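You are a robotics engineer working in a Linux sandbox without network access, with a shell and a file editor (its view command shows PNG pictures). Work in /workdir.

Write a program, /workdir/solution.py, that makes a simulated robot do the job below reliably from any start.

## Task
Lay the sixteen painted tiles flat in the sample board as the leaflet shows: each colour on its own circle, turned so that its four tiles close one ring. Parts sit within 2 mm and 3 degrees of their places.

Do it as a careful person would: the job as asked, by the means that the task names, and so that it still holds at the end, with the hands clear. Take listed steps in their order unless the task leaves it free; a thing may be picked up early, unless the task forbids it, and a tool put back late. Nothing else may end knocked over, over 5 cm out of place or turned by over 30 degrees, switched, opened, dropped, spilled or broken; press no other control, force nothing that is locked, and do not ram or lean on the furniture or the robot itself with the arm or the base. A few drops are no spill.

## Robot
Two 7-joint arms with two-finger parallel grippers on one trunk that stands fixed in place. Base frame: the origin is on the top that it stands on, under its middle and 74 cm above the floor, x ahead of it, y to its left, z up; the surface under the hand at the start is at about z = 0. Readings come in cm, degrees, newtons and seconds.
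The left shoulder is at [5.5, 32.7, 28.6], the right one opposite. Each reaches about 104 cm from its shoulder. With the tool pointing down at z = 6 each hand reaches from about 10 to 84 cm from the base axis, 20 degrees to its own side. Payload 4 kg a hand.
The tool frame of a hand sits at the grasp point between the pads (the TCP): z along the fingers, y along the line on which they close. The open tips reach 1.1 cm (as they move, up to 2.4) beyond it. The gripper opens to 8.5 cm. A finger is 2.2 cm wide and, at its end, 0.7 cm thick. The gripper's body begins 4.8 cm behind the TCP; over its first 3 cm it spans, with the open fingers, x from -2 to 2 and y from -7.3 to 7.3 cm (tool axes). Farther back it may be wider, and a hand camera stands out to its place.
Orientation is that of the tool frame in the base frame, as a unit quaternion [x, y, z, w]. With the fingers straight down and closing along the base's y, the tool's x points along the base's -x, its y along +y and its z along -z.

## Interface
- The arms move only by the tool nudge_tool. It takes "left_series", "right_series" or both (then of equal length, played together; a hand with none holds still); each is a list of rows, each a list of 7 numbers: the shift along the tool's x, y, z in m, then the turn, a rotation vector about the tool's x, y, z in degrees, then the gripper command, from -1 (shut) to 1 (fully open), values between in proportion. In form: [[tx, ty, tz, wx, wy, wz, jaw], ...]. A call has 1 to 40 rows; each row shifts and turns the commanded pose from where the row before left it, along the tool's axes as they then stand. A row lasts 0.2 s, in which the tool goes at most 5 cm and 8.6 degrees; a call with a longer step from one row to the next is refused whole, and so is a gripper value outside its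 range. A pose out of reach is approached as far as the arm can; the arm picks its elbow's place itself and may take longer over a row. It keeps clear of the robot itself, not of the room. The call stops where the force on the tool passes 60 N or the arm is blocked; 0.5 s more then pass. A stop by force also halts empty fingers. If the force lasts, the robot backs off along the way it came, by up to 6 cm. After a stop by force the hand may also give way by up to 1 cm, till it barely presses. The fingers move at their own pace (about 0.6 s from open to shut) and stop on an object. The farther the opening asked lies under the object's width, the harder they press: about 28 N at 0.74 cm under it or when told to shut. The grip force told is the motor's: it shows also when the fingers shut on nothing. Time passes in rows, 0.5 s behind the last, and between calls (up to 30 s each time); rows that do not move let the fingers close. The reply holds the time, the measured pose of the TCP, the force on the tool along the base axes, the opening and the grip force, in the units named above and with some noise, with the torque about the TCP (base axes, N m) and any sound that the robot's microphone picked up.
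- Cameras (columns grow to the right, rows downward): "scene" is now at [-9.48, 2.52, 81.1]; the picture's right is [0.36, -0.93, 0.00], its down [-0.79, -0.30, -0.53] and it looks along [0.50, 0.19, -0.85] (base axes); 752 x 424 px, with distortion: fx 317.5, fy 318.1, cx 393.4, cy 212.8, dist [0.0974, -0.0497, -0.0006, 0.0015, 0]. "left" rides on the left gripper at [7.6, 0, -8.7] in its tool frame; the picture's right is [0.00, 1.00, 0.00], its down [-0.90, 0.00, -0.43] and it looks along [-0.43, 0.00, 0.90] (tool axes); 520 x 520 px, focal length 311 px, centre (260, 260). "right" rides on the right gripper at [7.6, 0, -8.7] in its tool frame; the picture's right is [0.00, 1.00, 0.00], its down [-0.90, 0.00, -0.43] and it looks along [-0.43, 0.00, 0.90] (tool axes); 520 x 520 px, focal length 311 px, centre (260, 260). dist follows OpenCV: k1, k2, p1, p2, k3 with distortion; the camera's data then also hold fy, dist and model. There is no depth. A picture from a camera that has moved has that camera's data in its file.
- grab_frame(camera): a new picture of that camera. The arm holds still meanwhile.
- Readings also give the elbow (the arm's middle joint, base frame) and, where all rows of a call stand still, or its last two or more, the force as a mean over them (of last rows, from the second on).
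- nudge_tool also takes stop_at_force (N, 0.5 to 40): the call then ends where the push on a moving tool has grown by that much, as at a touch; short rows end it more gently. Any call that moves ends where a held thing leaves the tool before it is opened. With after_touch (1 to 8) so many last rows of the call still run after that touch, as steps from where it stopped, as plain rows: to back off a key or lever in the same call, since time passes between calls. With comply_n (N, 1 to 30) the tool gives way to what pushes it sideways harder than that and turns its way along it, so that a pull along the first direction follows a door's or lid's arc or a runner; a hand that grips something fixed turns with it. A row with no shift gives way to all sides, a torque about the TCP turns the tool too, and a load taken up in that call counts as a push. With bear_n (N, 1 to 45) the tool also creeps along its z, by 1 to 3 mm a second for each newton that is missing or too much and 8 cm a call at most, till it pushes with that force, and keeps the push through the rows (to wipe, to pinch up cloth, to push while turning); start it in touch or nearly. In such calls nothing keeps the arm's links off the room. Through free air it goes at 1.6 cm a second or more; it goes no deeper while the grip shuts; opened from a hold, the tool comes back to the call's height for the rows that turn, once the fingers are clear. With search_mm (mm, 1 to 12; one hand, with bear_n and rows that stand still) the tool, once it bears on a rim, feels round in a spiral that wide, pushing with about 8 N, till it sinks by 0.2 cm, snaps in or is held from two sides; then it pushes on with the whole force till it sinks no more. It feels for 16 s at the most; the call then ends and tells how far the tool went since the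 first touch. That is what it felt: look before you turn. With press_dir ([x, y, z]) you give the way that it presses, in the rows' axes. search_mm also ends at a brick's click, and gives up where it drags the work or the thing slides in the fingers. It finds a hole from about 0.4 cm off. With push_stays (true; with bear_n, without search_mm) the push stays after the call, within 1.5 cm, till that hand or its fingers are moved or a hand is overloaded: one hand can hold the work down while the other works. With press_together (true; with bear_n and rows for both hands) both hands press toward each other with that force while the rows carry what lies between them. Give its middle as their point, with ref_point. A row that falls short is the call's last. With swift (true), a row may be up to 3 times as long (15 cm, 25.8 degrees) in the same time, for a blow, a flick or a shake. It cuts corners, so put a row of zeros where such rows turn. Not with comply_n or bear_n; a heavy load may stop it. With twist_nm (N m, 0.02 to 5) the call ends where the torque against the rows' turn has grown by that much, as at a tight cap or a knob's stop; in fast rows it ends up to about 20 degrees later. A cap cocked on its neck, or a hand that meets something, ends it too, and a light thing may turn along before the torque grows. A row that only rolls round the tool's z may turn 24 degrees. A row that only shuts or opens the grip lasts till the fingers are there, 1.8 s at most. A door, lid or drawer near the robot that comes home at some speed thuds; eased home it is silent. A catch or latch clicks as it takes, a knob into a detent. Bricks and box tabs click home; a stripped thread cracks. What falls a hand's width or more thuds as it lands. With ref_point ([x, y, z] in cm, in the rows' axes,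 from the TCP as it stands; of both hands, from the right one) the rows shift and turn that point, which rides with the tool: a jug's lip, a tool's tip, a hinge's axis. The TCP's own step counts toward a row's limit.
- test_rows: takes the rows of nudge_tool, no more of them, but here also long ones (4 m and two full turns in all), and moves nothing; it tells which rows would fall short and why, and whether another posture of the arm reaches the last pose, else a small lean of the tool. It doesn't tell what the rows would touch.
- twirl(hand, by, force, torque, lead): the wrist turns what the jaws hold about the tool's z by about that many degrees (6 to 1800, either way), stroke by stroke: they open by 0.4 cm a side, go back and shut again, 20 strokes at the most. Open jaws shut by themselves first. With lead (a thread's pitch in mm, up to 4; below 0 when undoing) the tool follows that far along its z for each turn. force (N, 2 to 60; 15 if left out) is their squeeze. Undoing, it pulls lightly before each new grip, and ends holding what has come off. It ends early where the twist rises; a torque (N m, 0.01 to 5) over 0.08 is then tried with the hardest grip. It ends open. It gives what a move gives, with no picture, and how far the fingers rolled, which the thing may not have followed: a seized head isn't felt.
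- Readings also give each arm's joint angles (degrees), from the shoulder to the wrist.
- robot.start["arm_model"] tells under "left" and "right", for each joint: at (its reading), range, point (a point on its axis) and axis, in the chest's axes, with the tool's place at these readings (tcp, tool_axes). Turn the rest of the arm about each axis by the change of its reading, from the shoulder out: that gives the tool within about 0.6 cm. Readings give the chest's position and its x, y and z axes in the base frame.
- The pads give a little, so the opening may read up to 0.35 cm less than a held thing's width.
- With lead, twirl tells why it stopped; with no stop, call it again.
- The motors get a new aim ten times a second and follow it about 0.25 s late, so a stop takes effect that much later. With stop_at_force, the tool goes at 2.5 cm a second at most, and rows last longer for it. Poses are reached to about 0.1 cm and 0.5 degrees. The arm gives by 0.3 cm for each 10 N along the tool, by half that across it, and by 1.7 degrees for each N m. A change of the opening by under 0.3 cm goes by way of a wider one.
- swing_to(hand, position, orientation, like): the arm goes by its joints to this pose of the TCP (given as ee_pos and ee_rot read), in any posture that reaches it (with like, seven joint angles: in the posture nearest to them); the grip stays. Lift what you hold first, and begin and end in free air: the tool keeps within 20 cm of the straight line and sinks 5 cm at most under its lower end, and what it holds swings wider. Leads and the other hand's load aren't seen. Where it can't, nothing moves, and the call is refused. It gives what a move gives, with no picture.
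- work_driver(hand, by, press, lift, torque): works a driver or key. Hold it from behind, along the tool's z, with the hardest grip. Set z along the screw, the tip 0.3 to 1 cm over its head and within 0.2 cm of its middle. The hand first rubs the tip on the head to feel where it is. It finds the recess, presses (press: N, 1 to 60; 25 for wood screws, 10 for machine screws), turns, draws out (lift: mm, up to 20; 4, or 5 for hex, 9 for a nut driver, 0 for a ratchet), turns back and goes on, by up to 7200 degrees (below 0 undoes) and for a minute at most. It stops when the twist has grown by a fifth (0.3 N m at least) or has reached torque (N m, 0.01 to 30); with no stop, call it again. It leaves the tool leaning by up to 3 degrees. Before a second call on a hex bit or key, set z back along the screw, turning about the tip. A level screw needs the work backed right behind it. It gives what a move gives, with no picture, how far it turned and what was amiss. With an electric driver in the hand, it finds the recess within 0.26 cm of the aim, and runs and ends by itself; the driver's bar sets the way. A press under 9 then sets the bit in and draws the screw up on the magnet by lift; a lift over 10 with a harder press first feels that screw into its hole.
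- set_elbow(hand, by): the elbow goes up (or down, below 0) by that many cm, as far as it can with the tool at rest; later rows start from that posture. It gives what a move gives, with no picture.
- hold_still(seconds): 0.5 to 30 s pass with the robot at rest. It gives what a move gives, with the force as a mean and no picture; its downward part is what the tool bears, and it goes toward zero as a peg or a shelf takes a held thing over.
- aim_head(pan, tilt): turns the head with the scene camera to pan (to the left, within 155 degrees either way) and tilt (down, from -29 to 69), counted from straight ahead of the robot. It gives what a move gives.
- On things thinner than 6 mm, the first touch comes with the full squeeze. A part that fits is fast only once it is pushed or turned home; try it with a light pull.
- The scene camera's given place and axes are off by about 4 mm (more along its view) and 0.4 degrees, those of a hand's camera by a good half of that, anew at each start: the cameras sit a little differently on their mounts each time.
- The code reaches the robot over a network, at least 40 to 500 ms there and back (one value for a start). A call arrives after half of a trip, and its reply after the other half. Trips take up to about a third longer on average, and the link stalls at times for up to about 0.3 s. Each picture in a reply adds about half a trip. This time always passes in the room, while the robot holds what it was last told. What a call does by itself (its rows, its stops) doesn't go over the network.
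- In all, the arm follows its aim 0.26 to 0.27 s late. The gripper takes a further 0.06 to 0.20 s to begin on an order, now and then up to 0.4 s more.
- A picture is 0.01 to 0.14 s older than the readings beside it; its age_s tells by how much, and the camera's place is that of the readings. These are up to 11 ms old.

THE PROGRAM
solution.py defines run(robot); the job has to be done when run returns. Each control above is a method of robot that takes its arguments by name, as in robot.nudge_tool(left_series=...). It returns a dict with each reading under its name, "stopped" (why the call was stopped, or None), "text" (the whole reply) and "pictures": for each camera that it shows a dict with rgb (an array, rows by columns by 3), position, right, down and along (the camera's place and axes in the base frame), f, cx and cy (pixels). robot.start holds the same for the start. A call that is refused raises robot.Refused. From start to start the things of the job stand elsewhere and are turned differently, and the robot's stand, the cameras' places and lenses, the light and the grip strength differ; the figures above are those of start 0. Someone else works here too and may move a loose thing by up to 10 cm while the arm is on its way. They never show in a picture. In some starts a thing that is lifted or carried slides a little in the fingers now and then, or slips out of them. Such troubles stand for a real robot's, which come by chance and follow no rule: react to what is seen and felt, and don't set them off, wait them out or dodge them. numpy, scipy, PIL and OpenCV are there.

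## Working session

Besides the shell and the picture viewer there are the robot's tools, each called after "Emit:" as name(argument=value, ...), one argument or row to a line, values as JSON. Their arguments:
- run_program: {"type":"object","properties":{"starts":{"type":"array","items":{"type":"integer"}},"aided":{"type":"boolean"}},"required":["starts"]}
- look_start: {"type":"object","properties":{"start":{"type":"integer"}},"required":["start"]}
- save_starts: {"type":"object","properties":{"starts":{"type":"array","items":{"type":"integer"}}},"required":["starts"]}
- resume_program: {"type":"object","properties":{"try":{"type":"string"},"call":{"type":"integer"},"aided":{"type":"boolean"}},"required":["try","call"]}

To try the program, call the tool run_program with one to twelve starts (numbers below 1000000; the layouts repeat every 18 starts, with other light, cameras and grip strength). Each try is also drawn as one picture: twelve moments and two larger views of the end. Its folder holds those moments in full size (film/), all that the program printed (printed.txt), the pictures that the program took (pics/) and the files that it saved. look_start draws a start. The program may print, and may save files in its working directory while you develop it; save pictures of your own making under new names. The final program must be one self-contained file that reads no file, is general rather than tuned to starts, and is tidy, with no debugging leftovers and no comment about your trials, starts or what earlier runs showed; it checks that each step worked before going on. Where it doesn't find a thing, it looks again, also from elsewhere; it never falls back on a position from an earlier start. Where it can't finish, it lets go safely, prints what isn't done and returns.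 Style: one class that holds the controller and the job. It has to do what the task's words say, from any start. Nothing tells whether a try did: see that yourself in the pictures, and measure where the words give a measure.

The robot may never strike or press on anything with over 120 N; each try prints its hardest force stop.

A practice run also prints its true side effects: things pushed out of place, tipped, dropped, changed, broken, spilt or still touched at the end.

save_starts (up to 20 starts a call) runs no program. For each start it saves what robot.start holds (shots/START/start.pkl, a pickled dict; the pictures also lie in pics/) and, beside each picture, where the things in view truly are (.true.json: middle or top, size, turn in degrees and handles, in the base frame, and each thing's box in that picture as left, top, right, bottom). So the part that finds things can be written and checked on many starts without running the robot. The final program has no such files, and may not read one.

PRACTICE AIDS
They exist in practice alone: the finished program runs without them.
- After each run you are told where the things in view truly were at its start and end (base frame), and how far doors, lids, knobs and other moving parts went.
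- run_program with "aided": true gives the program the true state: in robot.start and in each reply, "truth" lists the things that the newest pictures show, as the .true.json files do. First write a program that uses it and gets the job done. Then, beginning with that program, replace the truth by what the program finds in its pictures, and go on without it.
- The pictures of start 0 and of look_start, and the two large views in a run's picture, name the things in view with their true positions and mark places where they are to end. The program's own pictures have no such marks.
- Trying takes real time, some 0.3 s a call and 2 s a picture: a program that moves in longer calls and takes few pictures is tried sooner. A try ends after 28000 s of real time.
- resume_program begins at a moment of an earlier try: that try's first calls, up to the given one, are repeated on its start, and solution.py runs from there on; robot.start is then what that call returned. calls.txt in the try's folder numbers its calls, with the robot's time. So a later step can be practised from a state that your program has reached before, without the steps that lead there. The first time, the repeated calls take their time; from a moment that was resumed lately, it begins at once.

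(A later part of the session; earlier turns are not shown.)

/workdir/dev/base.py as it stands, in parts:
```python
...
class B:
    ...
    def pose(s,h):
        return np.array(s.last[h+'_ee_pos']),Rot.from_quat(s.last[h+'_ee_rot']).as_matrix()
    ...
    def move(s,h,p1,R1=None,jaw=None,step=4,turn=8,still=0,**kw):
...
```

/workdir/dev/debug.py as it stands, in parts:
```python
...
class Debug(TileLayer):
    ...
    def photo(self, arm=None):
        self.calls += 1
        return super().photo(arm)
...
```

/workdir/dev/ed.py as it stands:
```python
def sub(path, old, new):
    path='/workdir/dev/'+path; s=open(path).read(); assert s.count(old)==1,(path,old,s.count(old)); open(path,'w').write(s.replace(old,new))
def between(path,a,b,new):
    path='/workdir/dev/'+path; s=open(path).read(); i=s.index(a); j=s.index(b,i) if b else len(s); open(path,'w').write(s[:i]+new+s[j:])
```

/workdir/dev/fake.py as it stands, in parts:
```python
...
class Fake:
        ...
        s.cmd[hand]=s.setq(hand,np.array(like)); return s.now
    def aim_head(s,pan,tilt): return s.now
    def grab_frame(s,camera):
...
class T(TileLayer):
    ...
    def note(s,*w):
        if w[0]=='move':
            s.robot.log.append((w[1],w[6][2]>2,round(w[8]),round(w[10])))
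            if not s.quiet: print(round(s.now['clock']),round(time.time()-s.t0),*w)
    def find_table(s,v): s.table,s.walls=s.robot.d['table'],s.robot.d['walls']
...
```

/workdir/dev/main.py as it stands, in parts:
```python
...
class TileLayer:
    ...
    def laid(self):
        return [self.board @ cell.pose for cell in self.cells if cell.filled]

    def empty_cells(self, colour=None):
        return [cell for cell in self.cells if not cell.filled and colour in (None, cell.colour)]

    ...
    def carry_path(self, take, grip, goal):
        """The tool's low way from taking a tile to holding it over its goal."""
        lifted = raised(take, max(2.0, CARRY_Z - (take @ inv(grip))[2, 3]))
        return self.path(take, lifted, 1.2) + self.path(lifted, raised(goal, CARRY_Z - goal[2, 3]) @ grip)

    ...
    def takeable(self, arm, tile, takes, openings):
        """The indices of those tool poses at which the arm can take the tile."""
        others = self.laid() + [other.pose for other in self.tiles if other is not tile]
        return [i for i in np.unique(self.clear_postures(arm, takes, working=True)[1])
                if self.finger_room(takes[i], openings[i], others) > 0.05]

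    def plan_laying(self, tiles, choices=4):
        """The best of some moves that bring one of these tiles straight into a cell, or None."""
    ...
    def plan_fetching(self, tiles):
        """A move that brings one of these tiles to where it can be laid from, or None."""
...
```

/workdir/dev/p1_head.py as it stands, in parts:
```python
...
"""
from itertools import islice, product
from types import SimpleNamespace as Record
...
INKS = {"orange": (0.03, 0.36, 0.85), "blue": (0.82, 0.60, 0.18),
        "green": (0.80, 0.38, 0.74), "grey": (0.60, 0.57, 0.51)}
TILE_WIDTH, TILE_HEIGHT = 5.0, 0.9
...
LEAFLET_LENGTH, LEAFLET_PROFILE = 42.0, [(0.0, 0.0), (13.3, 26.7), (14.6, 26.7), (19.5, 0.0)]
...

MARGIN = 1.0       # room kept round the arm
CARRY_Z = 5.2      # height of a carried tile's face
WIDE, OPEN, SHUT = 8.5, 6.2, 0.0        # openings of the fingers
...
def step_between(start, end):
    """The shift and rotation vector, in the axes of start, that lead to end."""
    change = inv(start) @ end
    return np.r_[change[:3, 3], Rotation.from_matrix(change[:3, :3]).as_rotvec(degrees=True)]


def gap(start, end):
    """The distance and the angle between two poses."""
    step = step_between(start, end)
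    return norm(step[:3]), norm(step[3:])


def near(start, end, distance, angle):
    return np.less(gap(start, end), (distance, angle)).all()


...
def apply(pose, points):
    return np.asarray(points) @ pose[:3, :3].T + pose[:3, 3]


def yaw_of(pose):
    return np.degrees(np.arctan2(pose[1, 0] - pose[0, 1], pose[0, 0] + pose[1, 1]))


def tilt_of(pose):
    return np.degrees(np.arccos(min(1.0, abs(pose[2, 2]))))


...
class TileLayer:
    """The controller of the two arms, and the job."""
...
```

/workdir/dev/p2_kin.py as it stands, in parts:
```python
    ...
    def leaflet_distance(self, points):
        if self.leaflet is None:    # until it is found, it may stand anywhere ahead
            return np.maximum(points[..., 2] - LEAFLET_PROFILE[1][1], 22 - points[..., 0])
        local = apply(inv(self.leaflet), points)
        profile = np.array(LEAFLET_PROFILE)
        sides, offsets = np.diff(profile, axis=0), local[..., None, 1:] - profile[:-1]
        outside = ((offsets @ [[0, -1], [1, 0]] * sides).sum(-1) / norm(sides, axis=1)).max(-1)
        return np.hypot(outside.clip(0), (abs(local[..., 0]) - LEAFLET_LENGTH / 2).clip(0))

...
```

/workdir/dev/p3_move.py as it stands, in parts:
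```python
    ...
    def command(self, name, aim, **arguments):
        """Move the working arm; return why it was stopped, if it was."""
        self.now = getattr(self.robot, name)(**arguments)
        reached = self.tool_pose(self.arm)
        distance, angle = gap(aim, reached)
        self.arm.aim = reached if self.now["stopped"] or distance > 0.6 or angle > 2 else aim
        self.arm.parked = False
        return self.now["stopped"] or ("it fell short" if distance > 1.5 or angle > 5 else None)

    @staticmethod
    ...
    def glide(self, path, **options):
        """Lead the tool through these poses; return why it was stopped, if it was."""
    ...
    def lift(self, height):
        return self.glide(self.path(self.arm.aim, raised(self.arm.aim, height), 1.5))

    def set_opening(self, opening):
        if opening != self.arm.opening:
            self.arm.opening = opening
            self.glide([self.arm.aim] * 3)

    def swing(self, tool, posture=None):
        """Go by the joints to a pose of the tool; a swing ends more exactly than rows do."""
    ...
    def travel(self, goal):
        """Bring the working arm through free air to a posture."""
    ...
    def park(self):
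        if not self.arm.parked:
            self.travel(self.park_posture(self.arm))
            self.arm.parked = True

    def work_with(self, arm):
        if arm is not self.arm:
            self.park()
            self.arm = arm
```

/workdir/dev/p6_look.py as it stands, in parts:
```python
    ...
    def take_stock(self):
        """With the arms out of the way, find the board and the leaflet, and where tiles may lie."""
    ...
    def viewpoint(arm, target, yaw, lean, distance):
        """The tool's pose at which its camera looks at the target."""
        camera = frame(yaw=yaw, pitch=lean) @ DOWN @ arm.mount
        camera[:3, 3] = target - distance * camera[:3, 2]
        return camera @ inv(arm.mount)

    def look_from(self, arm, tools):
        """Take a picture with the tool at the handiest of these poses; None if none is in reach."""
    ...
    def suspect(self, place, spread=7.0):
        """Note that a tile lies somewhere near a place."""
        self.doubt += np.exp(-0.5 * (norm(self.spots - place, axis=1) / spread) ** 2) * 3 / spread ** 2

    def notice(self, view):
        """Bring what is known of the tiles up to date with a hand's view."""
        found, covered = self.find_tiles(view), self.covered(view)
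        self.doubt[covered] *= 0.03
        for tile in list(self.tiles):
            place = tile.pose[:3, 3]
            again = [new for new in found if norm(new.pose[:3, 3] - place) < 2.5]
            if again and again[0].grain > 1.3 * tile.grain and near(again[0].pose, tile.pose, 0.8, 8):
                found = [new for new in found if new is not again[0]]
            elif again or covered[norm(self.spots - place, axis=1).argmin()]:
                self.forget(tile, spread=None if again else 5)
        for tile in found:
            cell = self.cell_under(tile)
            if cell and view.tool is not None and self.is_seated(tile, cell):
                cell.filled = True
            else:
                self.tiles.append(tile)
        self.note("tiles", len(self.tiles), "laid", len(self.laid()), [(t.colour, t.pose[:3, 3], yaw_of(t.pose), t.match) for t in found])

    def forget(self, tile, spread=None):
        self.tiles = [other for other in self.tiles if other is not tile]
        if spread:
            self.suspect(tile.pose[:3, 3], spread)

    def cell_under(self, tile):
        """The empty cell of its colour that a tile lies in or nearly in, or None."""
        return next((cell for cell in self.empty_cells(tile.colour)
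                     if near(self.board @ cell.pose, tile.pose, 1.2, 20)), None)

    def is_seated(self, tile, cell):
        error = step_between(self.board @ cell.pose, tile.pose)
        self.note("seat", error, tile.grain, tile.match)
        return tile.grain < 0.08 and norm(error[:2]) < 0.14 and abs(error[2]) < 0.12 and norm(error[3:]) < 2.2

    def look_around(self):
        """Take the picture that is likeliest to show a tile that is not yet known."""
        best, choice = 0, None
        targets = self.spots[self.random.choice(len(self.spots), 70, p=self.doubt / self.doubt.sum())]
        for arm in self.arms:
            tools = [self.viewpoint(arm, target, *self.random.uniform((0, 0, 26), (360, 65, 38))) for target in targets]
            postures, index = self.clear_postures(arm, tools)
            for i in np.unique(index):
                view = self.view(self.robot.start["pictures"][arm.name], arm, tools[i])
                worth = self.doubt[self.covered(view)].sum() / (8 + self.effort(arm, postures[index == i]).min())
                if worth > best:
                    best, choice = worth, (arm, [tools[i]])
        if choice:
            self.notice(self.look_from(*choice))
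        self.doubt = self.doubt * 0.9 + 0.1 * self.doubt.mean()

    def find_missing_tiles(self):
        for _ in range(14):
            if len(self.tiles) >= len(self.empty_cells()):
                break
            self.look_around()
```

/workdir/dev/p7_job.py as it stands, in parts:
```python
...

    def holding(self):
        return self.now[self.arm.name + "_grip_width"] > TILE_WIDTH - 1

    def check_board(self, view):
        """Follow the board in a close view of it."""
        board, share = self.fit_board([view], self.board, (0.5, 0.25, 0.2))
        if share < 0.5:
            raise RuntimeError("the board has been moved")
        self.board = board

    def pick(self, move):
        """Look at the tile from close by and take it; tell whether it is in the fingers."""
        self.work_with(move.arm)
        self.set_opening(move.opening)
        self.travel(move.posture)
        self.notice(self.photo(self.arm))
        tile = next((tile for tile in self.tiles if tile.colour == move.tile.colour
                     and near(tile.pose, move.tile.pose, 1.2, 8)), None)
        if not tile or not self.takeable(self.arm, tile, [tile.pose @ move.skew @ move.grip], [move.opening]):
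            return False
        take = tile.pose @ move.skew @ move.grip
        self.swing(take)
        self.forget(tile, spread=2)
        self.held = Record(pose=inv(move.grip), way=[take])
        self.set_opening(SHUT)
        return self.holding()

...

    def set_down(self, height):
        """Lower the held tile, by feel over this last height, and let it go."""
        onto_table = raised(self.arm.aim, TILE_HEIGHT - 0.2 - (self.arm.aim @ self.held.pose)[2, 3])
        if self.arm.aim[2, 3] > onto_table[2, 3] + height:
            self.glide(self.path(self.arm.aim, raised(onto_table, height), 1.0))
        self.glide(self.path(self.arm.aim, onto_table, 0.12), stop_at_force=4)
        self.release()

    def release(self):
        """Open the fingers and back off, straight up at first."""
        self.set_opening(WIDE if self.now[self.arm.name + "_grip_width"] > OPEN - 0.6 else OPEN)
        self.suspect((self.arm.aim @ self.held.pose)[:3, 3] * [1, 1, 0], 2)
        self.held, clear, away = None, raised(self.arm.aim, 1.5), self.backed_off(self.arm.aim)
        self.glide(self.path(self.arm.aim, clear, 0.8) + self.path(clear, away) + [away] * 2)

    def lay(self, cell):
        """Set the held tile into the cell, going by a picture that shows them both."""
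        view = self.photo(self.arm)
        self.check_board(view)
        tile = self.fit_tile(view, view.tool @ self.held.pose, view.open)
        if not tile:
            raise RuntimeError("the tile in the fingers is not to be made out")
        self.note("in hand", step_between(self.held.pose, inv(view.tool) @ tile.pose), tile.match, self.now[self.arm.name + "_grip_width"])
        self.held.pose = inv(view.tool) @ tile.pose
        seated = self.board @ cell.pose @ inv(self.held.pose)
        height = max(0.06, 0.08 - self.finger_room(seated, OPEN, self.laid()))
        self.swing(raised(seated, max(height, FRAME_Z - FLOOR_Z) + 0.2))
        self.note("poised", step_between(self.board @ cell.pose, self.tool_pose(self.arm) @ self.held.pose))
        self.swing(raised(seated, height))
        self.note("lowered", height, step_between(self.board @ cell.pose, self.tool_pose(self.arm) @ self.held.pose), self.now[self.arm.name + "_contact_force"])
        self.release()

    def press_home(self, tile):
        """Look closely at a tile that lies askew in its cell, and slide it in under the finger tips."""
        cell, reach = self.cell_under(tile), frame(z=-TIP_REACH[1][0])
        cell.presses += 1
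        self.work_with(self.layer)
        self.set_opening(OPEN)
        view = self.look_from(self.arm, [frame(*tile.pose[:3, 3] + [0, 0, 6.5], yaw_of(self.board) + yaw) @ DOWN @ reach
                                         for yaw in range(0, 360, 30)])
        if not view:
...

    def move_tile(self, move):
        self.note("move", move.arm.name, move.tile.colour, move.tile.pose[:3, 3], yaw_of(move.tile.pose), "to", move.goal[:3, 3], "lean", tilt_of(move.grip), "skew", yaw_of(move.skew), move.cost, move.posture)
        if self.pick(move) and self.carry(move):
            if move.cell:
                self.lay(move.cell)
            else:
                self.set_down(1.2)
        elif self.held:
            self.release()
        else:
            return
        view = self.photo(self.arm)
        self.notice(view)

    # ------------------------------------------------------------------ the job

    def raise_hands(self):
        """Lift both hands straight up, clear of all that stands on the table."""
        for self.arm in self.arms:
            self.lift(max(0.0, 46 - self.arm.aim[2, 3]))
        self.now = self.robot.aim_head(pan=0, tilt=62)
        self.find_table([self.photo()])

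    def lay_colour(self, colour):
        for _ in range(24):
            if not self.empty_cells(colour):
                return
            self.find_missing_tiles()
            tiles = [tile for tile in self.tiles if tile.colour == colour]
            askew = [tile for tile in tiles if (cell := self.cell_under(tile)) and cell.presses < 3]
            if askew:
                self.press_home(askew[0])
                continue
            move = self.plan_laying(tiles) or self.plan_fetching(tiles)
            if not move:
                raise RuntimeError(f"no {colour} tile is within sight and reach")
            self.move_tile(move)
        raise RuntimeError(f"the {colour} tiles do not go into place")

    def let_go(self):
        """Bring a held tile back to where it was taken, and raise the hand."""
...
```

```bash
cd /workdir/dev; python3 - <<'EOF'
from ed import *
sub('p2_kin.py','(abs(local[..., 0]) - LEAFLET_LENGTH / 2).clip(0))','(abs(local[..., 0]) - LEAFLET_LENGTH / 2 - 1.2).clip(0))')
between('p6_look.py','    def is_seated','    def look_around','''    def is_seated(self, tile, cell):
        """Whether a close view shows the tile flat in the cell.  One that was pressed home gets more slack."""
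        error = step_between(self.board @ cell.pose, tile.pose)
        self.note("seat", error, tile.grain, tile.match)
        errors = norm(error[:2]) / 0.13, max(error[2] / 0.08, -error[2] / 0.16), norm(error[3:5]) / 1.6, abs(error[5]) / 1.8
        return tile.grain < 0.08 and max(errors) < 1 + 0.2 * min(cell.presses, 2)

''')
sub('p6_look.py','if cell and view.tool is not None and self.is_seated','if cell and self.is_seated')
sub('p3_move.py','''        return self.now["stopped"] or ("it fell short" if distance > 1.5 or angle > 5 else None)
''','''        if self.held and self.arm.opening == SHUT and not self.holding():
            return "the tile is not in the fingers"
        return self.now["stopped"] or ("it fell short" if distance > 1.5 or angle > 5 else None)

    def holding(self):
        return self.now[self.arm.name + "_grip_width"] > TILE_WIDTH - 1
''')
j='p7_job.py'
between(j,'    def holding','    def check_board','')
between(j,'    def pick','    def set_down','''    def approach(self, move):
        """Look at the move's tile from close by; give the tile if it can still be taken as planned."""
        self.work_with(move.arm)
        self.set_opening(move.opening)
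        self.travel(move.posture)
        self.notice(self.photo(self.arm))
        for tile in self.tiles:
            if (tile.colour == move.tile.colour and near(tile.pose, move.tile.pose, 1.2, 8)
                    and self.takeable(self.arm, tile, [tile.pose @ move.skew @ move.grip], [move.opening])):
                return tile
        return None

    def carry(self, tile, move):
        """Take the tile and carry it to above its goal."""
        take = tile.pose @ move.skew @ move.grip
        path = self.carry_path(take, move.grip, move.goal)
        self.swing(take)
        self.forget(tile, spread=2)
        self.held = Record(pose=inv(move.grip), path=path)
        stop = self.set_opening(SHUT) or self.glide(path + path[-1:] * 2)
        if stop:
            raise RuntimeError(f"carrying a {tile.colour} tile was stopped: {stop}")

''')
sub('p3_move.py','''        if opening != self.arm.opening:
            self.arm.opening = opening
            self.glide([self.arm.aim] * 3)
''','''        before, self.arm.opening = self.arm.opening, opening
        return self.glide([self.arm.aim] * 3 * (opening != before))
''')
sub(j,'* [1, 1, 0], 2)','* [1, 1, 0], 4)')
between(j,'    def move_tile',None,'''    def move_tile(self, move):
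        """Carry out a move, and look where the tile has ended up."""
        self.note("move", move.arm.name, move.tile.colour, move.tile.pose[:3, 3], yaw_of(move.tile.pose), "to", move.goal[:3, 3], "lean", tilt_of(move.grip), "skew", yaw_of(move.skew), move.cost, move.posture)
        tile = self.approach(move)
        if not tile:
            return
        try:
            self.carry(tile, move)
            if move.cell:
                self.lay(move.cell)
            else:
                self.set_down(1.2)
        except RuntimeError:
            self.now = self.robot.hold_still(seconds=1)
            if not self.held or self.holding():
                raise
            print(f"A {tile.colour} tile slipped from the fingers; looking for it.")
        self.release()
        self.notice(self.photo(self.arm))

    def let_go(self):
        """Bring a held tile back to where it was taken, and raise the hand."""
        if self.held:
            now = np.argmin([np.dot(gap(pose, self.arm.aim), (1, 0.3)) for pose in self.held.path])
            back = [pose for pose in self.held.path[now::-1] if (pose @ self.held.pose)[2, 3] > CARRY_Z - 0.7]
            if not (back and self.glide(self.path(self.arm.aim, back[0], 1.0) + back)) or self.holding():
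                self.set_down(CARRY_Z)
            self.release()
        elif self.arm.aim[2, 3] < 8:
            self.lift(7)

    # ------------------------------------------------------------------ the job

    def raise_hands(self):
        """Lift both hands straight up, clear of all that stands on the table."""
        for arm in self.arms:
            self.arm = arm
            self.lift(max(0.0, 46 - arm.aim[2, 3]))
        self.now = self.robot.aim_head(pan=0, tilt=62)
        self.find_table([self.photo()])

    def lay_colour(self, colour):
        for _ in range(24):
            if not self.empty_cells(colour):
                return
            self.find_missing_tiles()
            tiles = [tile for tile in self.tiles if tile.colour == colour]
            askew = [tile for tile in tiles if (cell := self.cell_under(tile)) and cell.presses < 4]
            if askew:
                self.press_home(askew[0])
            elif move := self.plan_laying(tiles) or self.plan_fetching(tiles):
                self.move_tile(move)
            elif self.empty_cells(colour):
                raise RuntimeError(f"no {colour} tile is within sight and reach")
        raise RuntimeError(f"the {colour} tiles do not go into place")

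    def inspect(self, colour):
        """Look at a finished ring again; a tile that is not seen to be seated counts as loose."""
        cells = [cell for cell in self.cells if cell.colour == colour]
        middle = apply(self.board, np.mean([cell.pose[:3, 3] for cell in cells], 0))
        view = self.look_from(self.layer, [self.viewpoint(self.layer, middle, yaw, lean, 19)
                                           for yaw, lean in product(range(0, 360, 15), (10, 25))])
        if view:
            self.check_board(view)
            for cell in cells:
                cell.filled, cell.presses = False, min(cell.presses, 2)
            self.notice(view)
            for cell in self.empty_cells(colour):
                self.suspect((self.board @ cell.pose)[:3, 3], 2)

    def lay_all(self):
        self.take_stock()
        for colour in INKS:
            self.lay_colour(colour)
        for colour in INKS:
            self.inspect(colour)
            self.lay_colour(colour)
        self.park()

    def work(self):
        """Do the job; after any trouble let go, take stock afresh and go on from there."""
        for _ in range(ATTEMPTS):
            try:
                self.let_go()
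                if self.table is None:
                    self.raise_hands()
                self.lay_all()
                print("All sixteen tiles are laid.")
                return
            except (RuntimeError, self.robot.Refused) as trouble:
                print(f"Trouble: {trouble}.")
        with suppress(RuntimeError, self.robot.Refused):
            self.let_go()
            if self.table:
                self.park()
        missing = [f"{len(self.empty_cells(colour)) if self.cells else 4} {colour}" for colour in INKS]
        print(f"Not done; tiles that are not laid: {', '.join(missing)}.")


def run(robot):
    TileLayer(robot).work()
''')
sub(j,'''        self.glide(self.path(self.arm.aim, onto_table, 0.12), stop_at_force=4)
        self.release()
''','''        self.glide(self.path(self.arm.aim, onto_table, 0.12), stop_at_force=4)
''')
sub(j,'"""Lower the held tile, by feel over this last height, and let it go."""','"""Lower the held tile to the table, by feel over this last height."""')
# keep press_home, which the splice above removed, in its own part
s=open(j).read(); print('press_home' in s.split('def move_tile')[0], s.count('def press_home'))
sub(j,'''_contact_force"])
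        self.release()
''','''_contact_force"])
''')
sub('p1_head.py','from itertools','from contextlib import suppress\nfrom itertools')
sub('p1_head.py','MARGIN = 1.0 ','ATTEMPTS = 8       # how often the job is taken up again after trouble\nMARGIN = 1.0 ')
sub('fake.py','    def aim_head','    def hold_still(s,seconds): return s.now\n    def aim_head')
EOF
cd ..; python3 dev/build.py debug.py;  python3 dev/fake.py lay/0.pkl
```

```text
True 1
All sixteen tiles are laid.
lay/0.pkl right 16 laid; sim 533 cpu 18 leans [15, 15, 15, 15] fetches [('left', 15, 0), ('right', 45, 0), ('right', 45, 0)]
```

Emit:
run_program(
  starts=[1,2,3,4],
)

```text
start 1: the program ran to its end; ended at 564 s after 273 calls; force stops 0; side effects: none; picture: runs/012_start1/film.png
truly, at the start (base frame, cm): sample board middle [45.3, 2.3, 1.1], turned -1.0 degrees; orange tile middle [77.5, -7.0, 0.5], turned 78.0 degrees; orange tile middle [21.4, 8.5, 0.5], turned 116.0 degrees; orange tile middle [33.9, -23.5, 0.5], turned -56.0 degrees; orange tile middle [77.3, 1.7, 0.5], turned 79.0 degrees; blue tile middle [9.2, 14.3, 0.5], turned -143.0 degrees; blue tile middle [16.2, 24.6, 0.5], turned -177.0 degrees; blue tile middle [24.4, -11.0, 0.5], turned 178.0 degrees; blue tile middle [73.6, 12.7, 0.5], turned 123.0 degrees; green tile middle [93.2, 7.9, 0.5], turned -7.0 degrees; green tile middle [19.4, -23.4, 0.5], turned -71.0 degrees; green tile middle [28.1, -1.1, 0.5], turned -171.0 degrees; green tile middle [66.9, -12.2, 0.5], turned 90.0 degrees; grey tile middle [78.0, 26.5, 0.5], turned -45.0 degrees; grey tile middle [66.6, 3.5, 0.5], turned -169.0 degrees; grey tile middle [65.4, 14.1, 0.5], turned 105.0 degrees
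truly, at the end (base frame, cm): sample board middle [45.3, 2.3, 1.1], turned -1.0 degrees; orange tile middle [36.8, 6.6, 2.3], turned 179.0 degrees; orange tile middle [36.9, 11.9, 2.3], turned 89.0 degrees; orange tile middle [42.2, 11.8, 2.3], turned -1.0 degrees; orange tile middle [42.1, 6.5, 2.3], turned -92.0 degrees; blue tile middle [54.1, 6.3, 2.3], turned -91.0 degrees; blue tile middle [54.2, 11.6, 2.3], turned -1.0 degrees; blue tile middle [48.8, 6.4, 2.3], turned 179.0 degrees; blue tile middle [48.9, 11.7, 2.3], turned 89.0 degrees; green tile middle [41.9, -0.2, 2.3], turned -2.0 degrees; green tile middle [41.9, -5.5, 2.3], turned -91.0 degrees; green tile middle [36.6, -5.4, 2.3], turned 179.0 degrees; green tile middle [36.7, -0.1, 2.3], turned 89.0 degrees; grey tile middle [48.6, -0.3, 2.3], turned 89.0 degrees; grey tile middle [53.8, -5.7, 2.3], turned -91.0 degrees; grey tile middle [54.0, -0.4, 2.3], turned -1.0 degrees
All sixteen tiles are laid.
16 laid 714 s real 110 s cpu

start 2: the program ran to its end; ended at 1537 s after 514 calls; force stops 0; side effects: none; picture: runs/012_start2/film.png
truly, at the start (base frame, cm): sample board middle [28.6, 15.4, 1.1], turned -87.0 degrees; orange tile middle [21.1, -5.3, 0.5], turned 24.0 degrees; orange tile middle [27.0, 33.4, 0.5], turned -173.0 degrees; orange tile middle [33.5, 50.2, 0.5], turned 130.0 degrees; orange tile middle [29.9, -5.2, 0.5], turned -52.0 degrees; blue tile middle [43.8, 49.5, 0.5], turned 54.0 degrees; blue tile middle [51.8, -20.4, 0.5], turned 123.0 degrees; green tile middle [39.2, -17.3, 0.5], turned 21.0 degrees; green tile middle [43.7, 33.7, 0.5], turned 68.0 degrees; green tile middle [23.5, 43.8, 0.5], turned 153.0 degrees; green tile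 middle [3.2, -14.9, 0.5], turned 41.0 degrees; grey tile middle [39.7, -6.7, 0.5], turned -66.0 degrees; grey tile middle [19.6, -33.1, 0.5], turned 30.0 degrees; grey tile middle [22.0, -15.1, 0.5], turned -83.0 degrees; grey tile middle [15.6, 37.7, 0.5], turned 90.0 degrees; leaflet middle [60.7, 11.3, 13.3], turned -91.0 degrees
truly, at the end (base frame, cm): sample board middle [28.6, 15.4, 1.1], turned -87.0 degrees; orange tile middle [37.6, 24.5, 2.3], turned 2.0 degrees; orange tile middle [32.6, 18.9, 2.3], turned -178.0 degrees; orange tile middle [32.4, 24.2, 2.3], turned 93.0 degrees; orange tile middle [37.9, 19.2, 2.3], turned -88.0 degrees; blue tile middle [38.2, 12.5, 2.3], turned 3.0 degrees; blue tile middle [38.4, 7.2, 2.3], turned -87.0 degrees; blue tile middle [33.1, 6.9, 2.3], turned -177.0 degrees; blue tile middle [32.9, 12.3, 2.3], turned 92.0 degrees; green tile middle [25.7, 24.0, 2.3], turned 3.0 degrees; green tile middle [25.9, 18.7, 2.3], turned -87.0 degrees; green tile middle [20.6, 18.4, 2.3], turned -178.0 degrees; green tile middle [20.4, 23.7, 2.3], turned 92.0 degrees; grey tile middle [26.4, 6.7, 2.3], turned -87.0 degrees; grey tile middle [21.1, 6.4, 2.3], turned -177.0 degrees; grey tile middle [26.1, 12.0, 2.3], turned 3.0 degrees
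A orange tile slipped from the fingers; looking for it.
Trouble: the right arm did not get there: it found no way there; nothing moved.
Trouble: the right arm did not get there: it found no way there; nothing moved.
Trouble: the right arm did not get there: it found no way there; nothing moved.
Trouble: the right arm did not get there: it found no way there; nothing moved.
A grey tile slipped from the fingers; looking for it.
Trouble: carrying a grey tile was stopped: it fell short.
Trouble: carrying a grey tile was stopped: it fell short.
Trouble: carrying a grey tile was stopped: it fell short.
All sixteen tiles are laid.
16 laid 1977 s real 405 s cpu

start 3: the program ran to its end; ended at 1096 s after 403 calls; force stops 0; side effects: none; picture: runs/012_start3/film.png
truly, at the start (base frame, cm): sample board middle [47.7, 3.6, 1.1], turned 1.0 degrees; orange tile middle [92.2, -17.7, 0.5], turned -136.0 degrees; orange tile middle [25.0, -5.5, 0.5], turned 11.0 degrees; orange tile middle [35.7, -19.2, 0.5], turned -110.0 degrees; orange tile middle [44.7, -18.2, 0.5], turned -158.0 degrees; blue tile middle [15.0, 16.0, 0.5], turned 103.0 degrees; blue tile middle [24.3, -31.4, 0.5], turned -123.0 degrees; blue tile middle [25.0, -15.1, 0.5], turned -74.0 degrees; blue tile middle [75.3, 24.4, 0.5], turned -6.0 degrees; green tile middle [72.3, 8.4, 0.5], turned 133.0 degrees; green tile middle [27.6, 2.8, 0.5], turned 10.0 degrees; green tile middle [9.5, -1.3, 0.5], turned -95.0 degrees; green tile middle [67.3, -3.8, 0.5], turned 131.0 degrees; grey tile middle [75.7, -3.5, 0.5], turned -3.0 degrees; grey tile middle [59.3, -20.4, 0.5], turned -146.0 degrees; grey tile middle [86.0, 11.3, 0.5], turned 131.0 degrees
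truly, at the end (base frame, cm): sample board middle [47.7, 3.6, 1.1], turned 1.0 degrees; orange tile middle [38.8, 12.9, 2.3], turned 91.0 degrees; orange tile middle [44.1, 13.0, 2.3], turned 1.0 degrees; orange tile middle [38.9, 7.6, 2.3], turned -179.0 degrees; orange tile middle [44.2, 7.7, 2.3], turned -89.0 degrees; blue tile middle [50.8, 13.2, 2.3], turned 91.0 degrees; blue tile middle [56.2, 8.0, 2.3], turned -89.0 degrees; blue tile middle [56.1, 13.3, 2.3], turned 1.0 degrees; blue tile middle [50.9, 7.8, 2.3], turned -178.0 degrees; green tile middle [39.0, 0.9, 2.3], turned 91.0 degrees; green tile middle [44.3, 1.1, 2.3], turned 1.0 degrees; green tile middle [39.2, -4.4, 2.3], turned -178.0 degrees; green tile middle [44.5, -4.3, 2.3], turned -89.0 degrees; grey tile middle [51.1, 1.2, 2.3], turned 91.0 degrees; grey tile middle [51.2, -4.1, 2.3], turned -179.0 degrees; grey tile middle [56.3, 1.3, 2.3], turned 1.0 degrees
Trouble: no green tile is within sight and reach.
Trouble: no green tile is within sight and reach.
Trouble: no green tile is within sight and reach.
Trouble: no green tile is within sight and reach.
Trouble: no green tile is within sight and reach.
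Trouble: no green tile is within sight and reach.
All sixteen tiles are laid.
16 laid 1490 s real 345 s cpu

start 4: the program ran to its end; ended at 722 s after 315 calls; force stops 0; side effects: none; picture: runs/012_start4/film.png
truly, at the start (base frame, cm): sample board middle [45.8, 2.7, 1.1], turned 4.0 degrees; orange tile middle [68.6, 1.6, 0.5], turned -117.0 degrees; orange tile middle [26.9, -1.3, 0.5], turned -11.0 degrees; orange tile middle [33.3, -17.5, 0.5], turned -1.0 degrees; orange tile middle [76.3, -27.4, 0.5], turned 159.0 degrees; blue tile middle [19.1, 11.7, 0.5], turned 92.0 degrees; blue tile middle [14.5, 20.5, 0.5], turned -174.0 degrees; blue tile middle [32.2, -27.6, 0.5], turned 99.0 degrees; blue tile middle [85.8, 12.7, 0.5], turned 90.0 degrees; green tile middle [70.2, 12.5, 0.5], turned 86.0 degrees; green tile middle [27.3, 12.6, 0.5], turned -4.0 degrees; green tile middle [18.7, -8.4, 0.5], turned 50.0 degrees; green tile middle [95.1, 4.4, 0.5], turned -106.0 degrees; grey tile middle [45.2, -18.2, 0.5], turned -80.0 degrees; grey tile middle [71.2, -16.6, 0.5], turned -87.0 degrees; grey tile middle [58.3, -22.7, 0.5], turned -161.0 degrees
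truly, at the end (base frame, cm): sample board middle [45.8, 2.7, 1.1], turned 4.0 degrees; orange tile middle [42.3, 6.6, 2.3], turned -86.0 degrees; orange tile middle [36.6, 11.6, 2.3], turned 94.0 degrees; orange tile middle [41.9, 11.9, 2.3], turned 4.0 degrees; orange tile middle [36.9, 6.3, 2.3], turned -176.0 degrees; blue tile middle [48.6, 12.3, 2.3], turned 94.0 degrees; blue tile middle [48.9, 7.0, 2.3], turned -176.0 degrees; blue tile middle [53.9, 12.6, 2.3], turned 4.0 degrees; blue tile middle [54.2, 7.4, 2.3], turned -86.0 degrees; green tile middle [42.9, -5.4, 2.3], turned -86.0 degrees; green tile middle [42.6, -0.1, 2.3], turned 4.0 degrees; green tile middle [37.4, -0.4, 2.3], turned 94.0 degrees; green tile middle [37.7, -5.7, 2.3], turned -177.0 degrees; grey tile middle [54.6, 0.7, 2.3], turned 4.0 degrees; grey tile middle [54.9, -4.6, 2.3], turned -86.0 degrees; grey tile middle [49.7, -4.9, 2.3], turned -176.0 degrees
A blue tile slipped from the fingers; looking for it.
A green tile slipped from the fingers; looking for it.
A green tile slipped from the fingers; looking for it.
Trouble: the right arm found no free way.
All sixteen tiles are laid.
16 laid 909 s real 193 s cpu
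```

```bash
cd /workdir; ls; ls runs; ls runs/012_start2; wc -l dev/*.py
```

```text
dev
lay
pics
runs
shots
solution.py
start0
002_start1
003_start2
004_start0
005_start0
006_start0
007_start0
008_start0
008_start13
008_start2
009_start0
010_start0
011_start0
012_start1
012_start2
012_start3
012_start4
calls.txt
end.pkl
film
film.png
log.txt
pics
printed.txt
solution.py
survey.pkl
    42 dev/base.py
     7 dev/build.py
    31 dev/debug.py
     4 dev/ed.py
    65 dev/fake.py
    36 dev/fitboard.py
    40 dev/fitstrokes.py
    19 dev/geo.py
    17 dev/load.py
  1291 dev/main.py
    32 dev/mktemplate.py
   153 dev/p1_head.py
   226 dev/p2_kin.py
   103 dev/p3_move.py
   360 dev/p4_see.py
   114 dev/p5_plan.py
   140 dev/p6_look.py
   195 dev/p7_job.py
    26 dev/t_hand.py
    16 dev/t_inhand.py
    20 dev/t_scene.py
    12 dev/x_offset.py
     6 dev/x_survey.py
  2955 total
```

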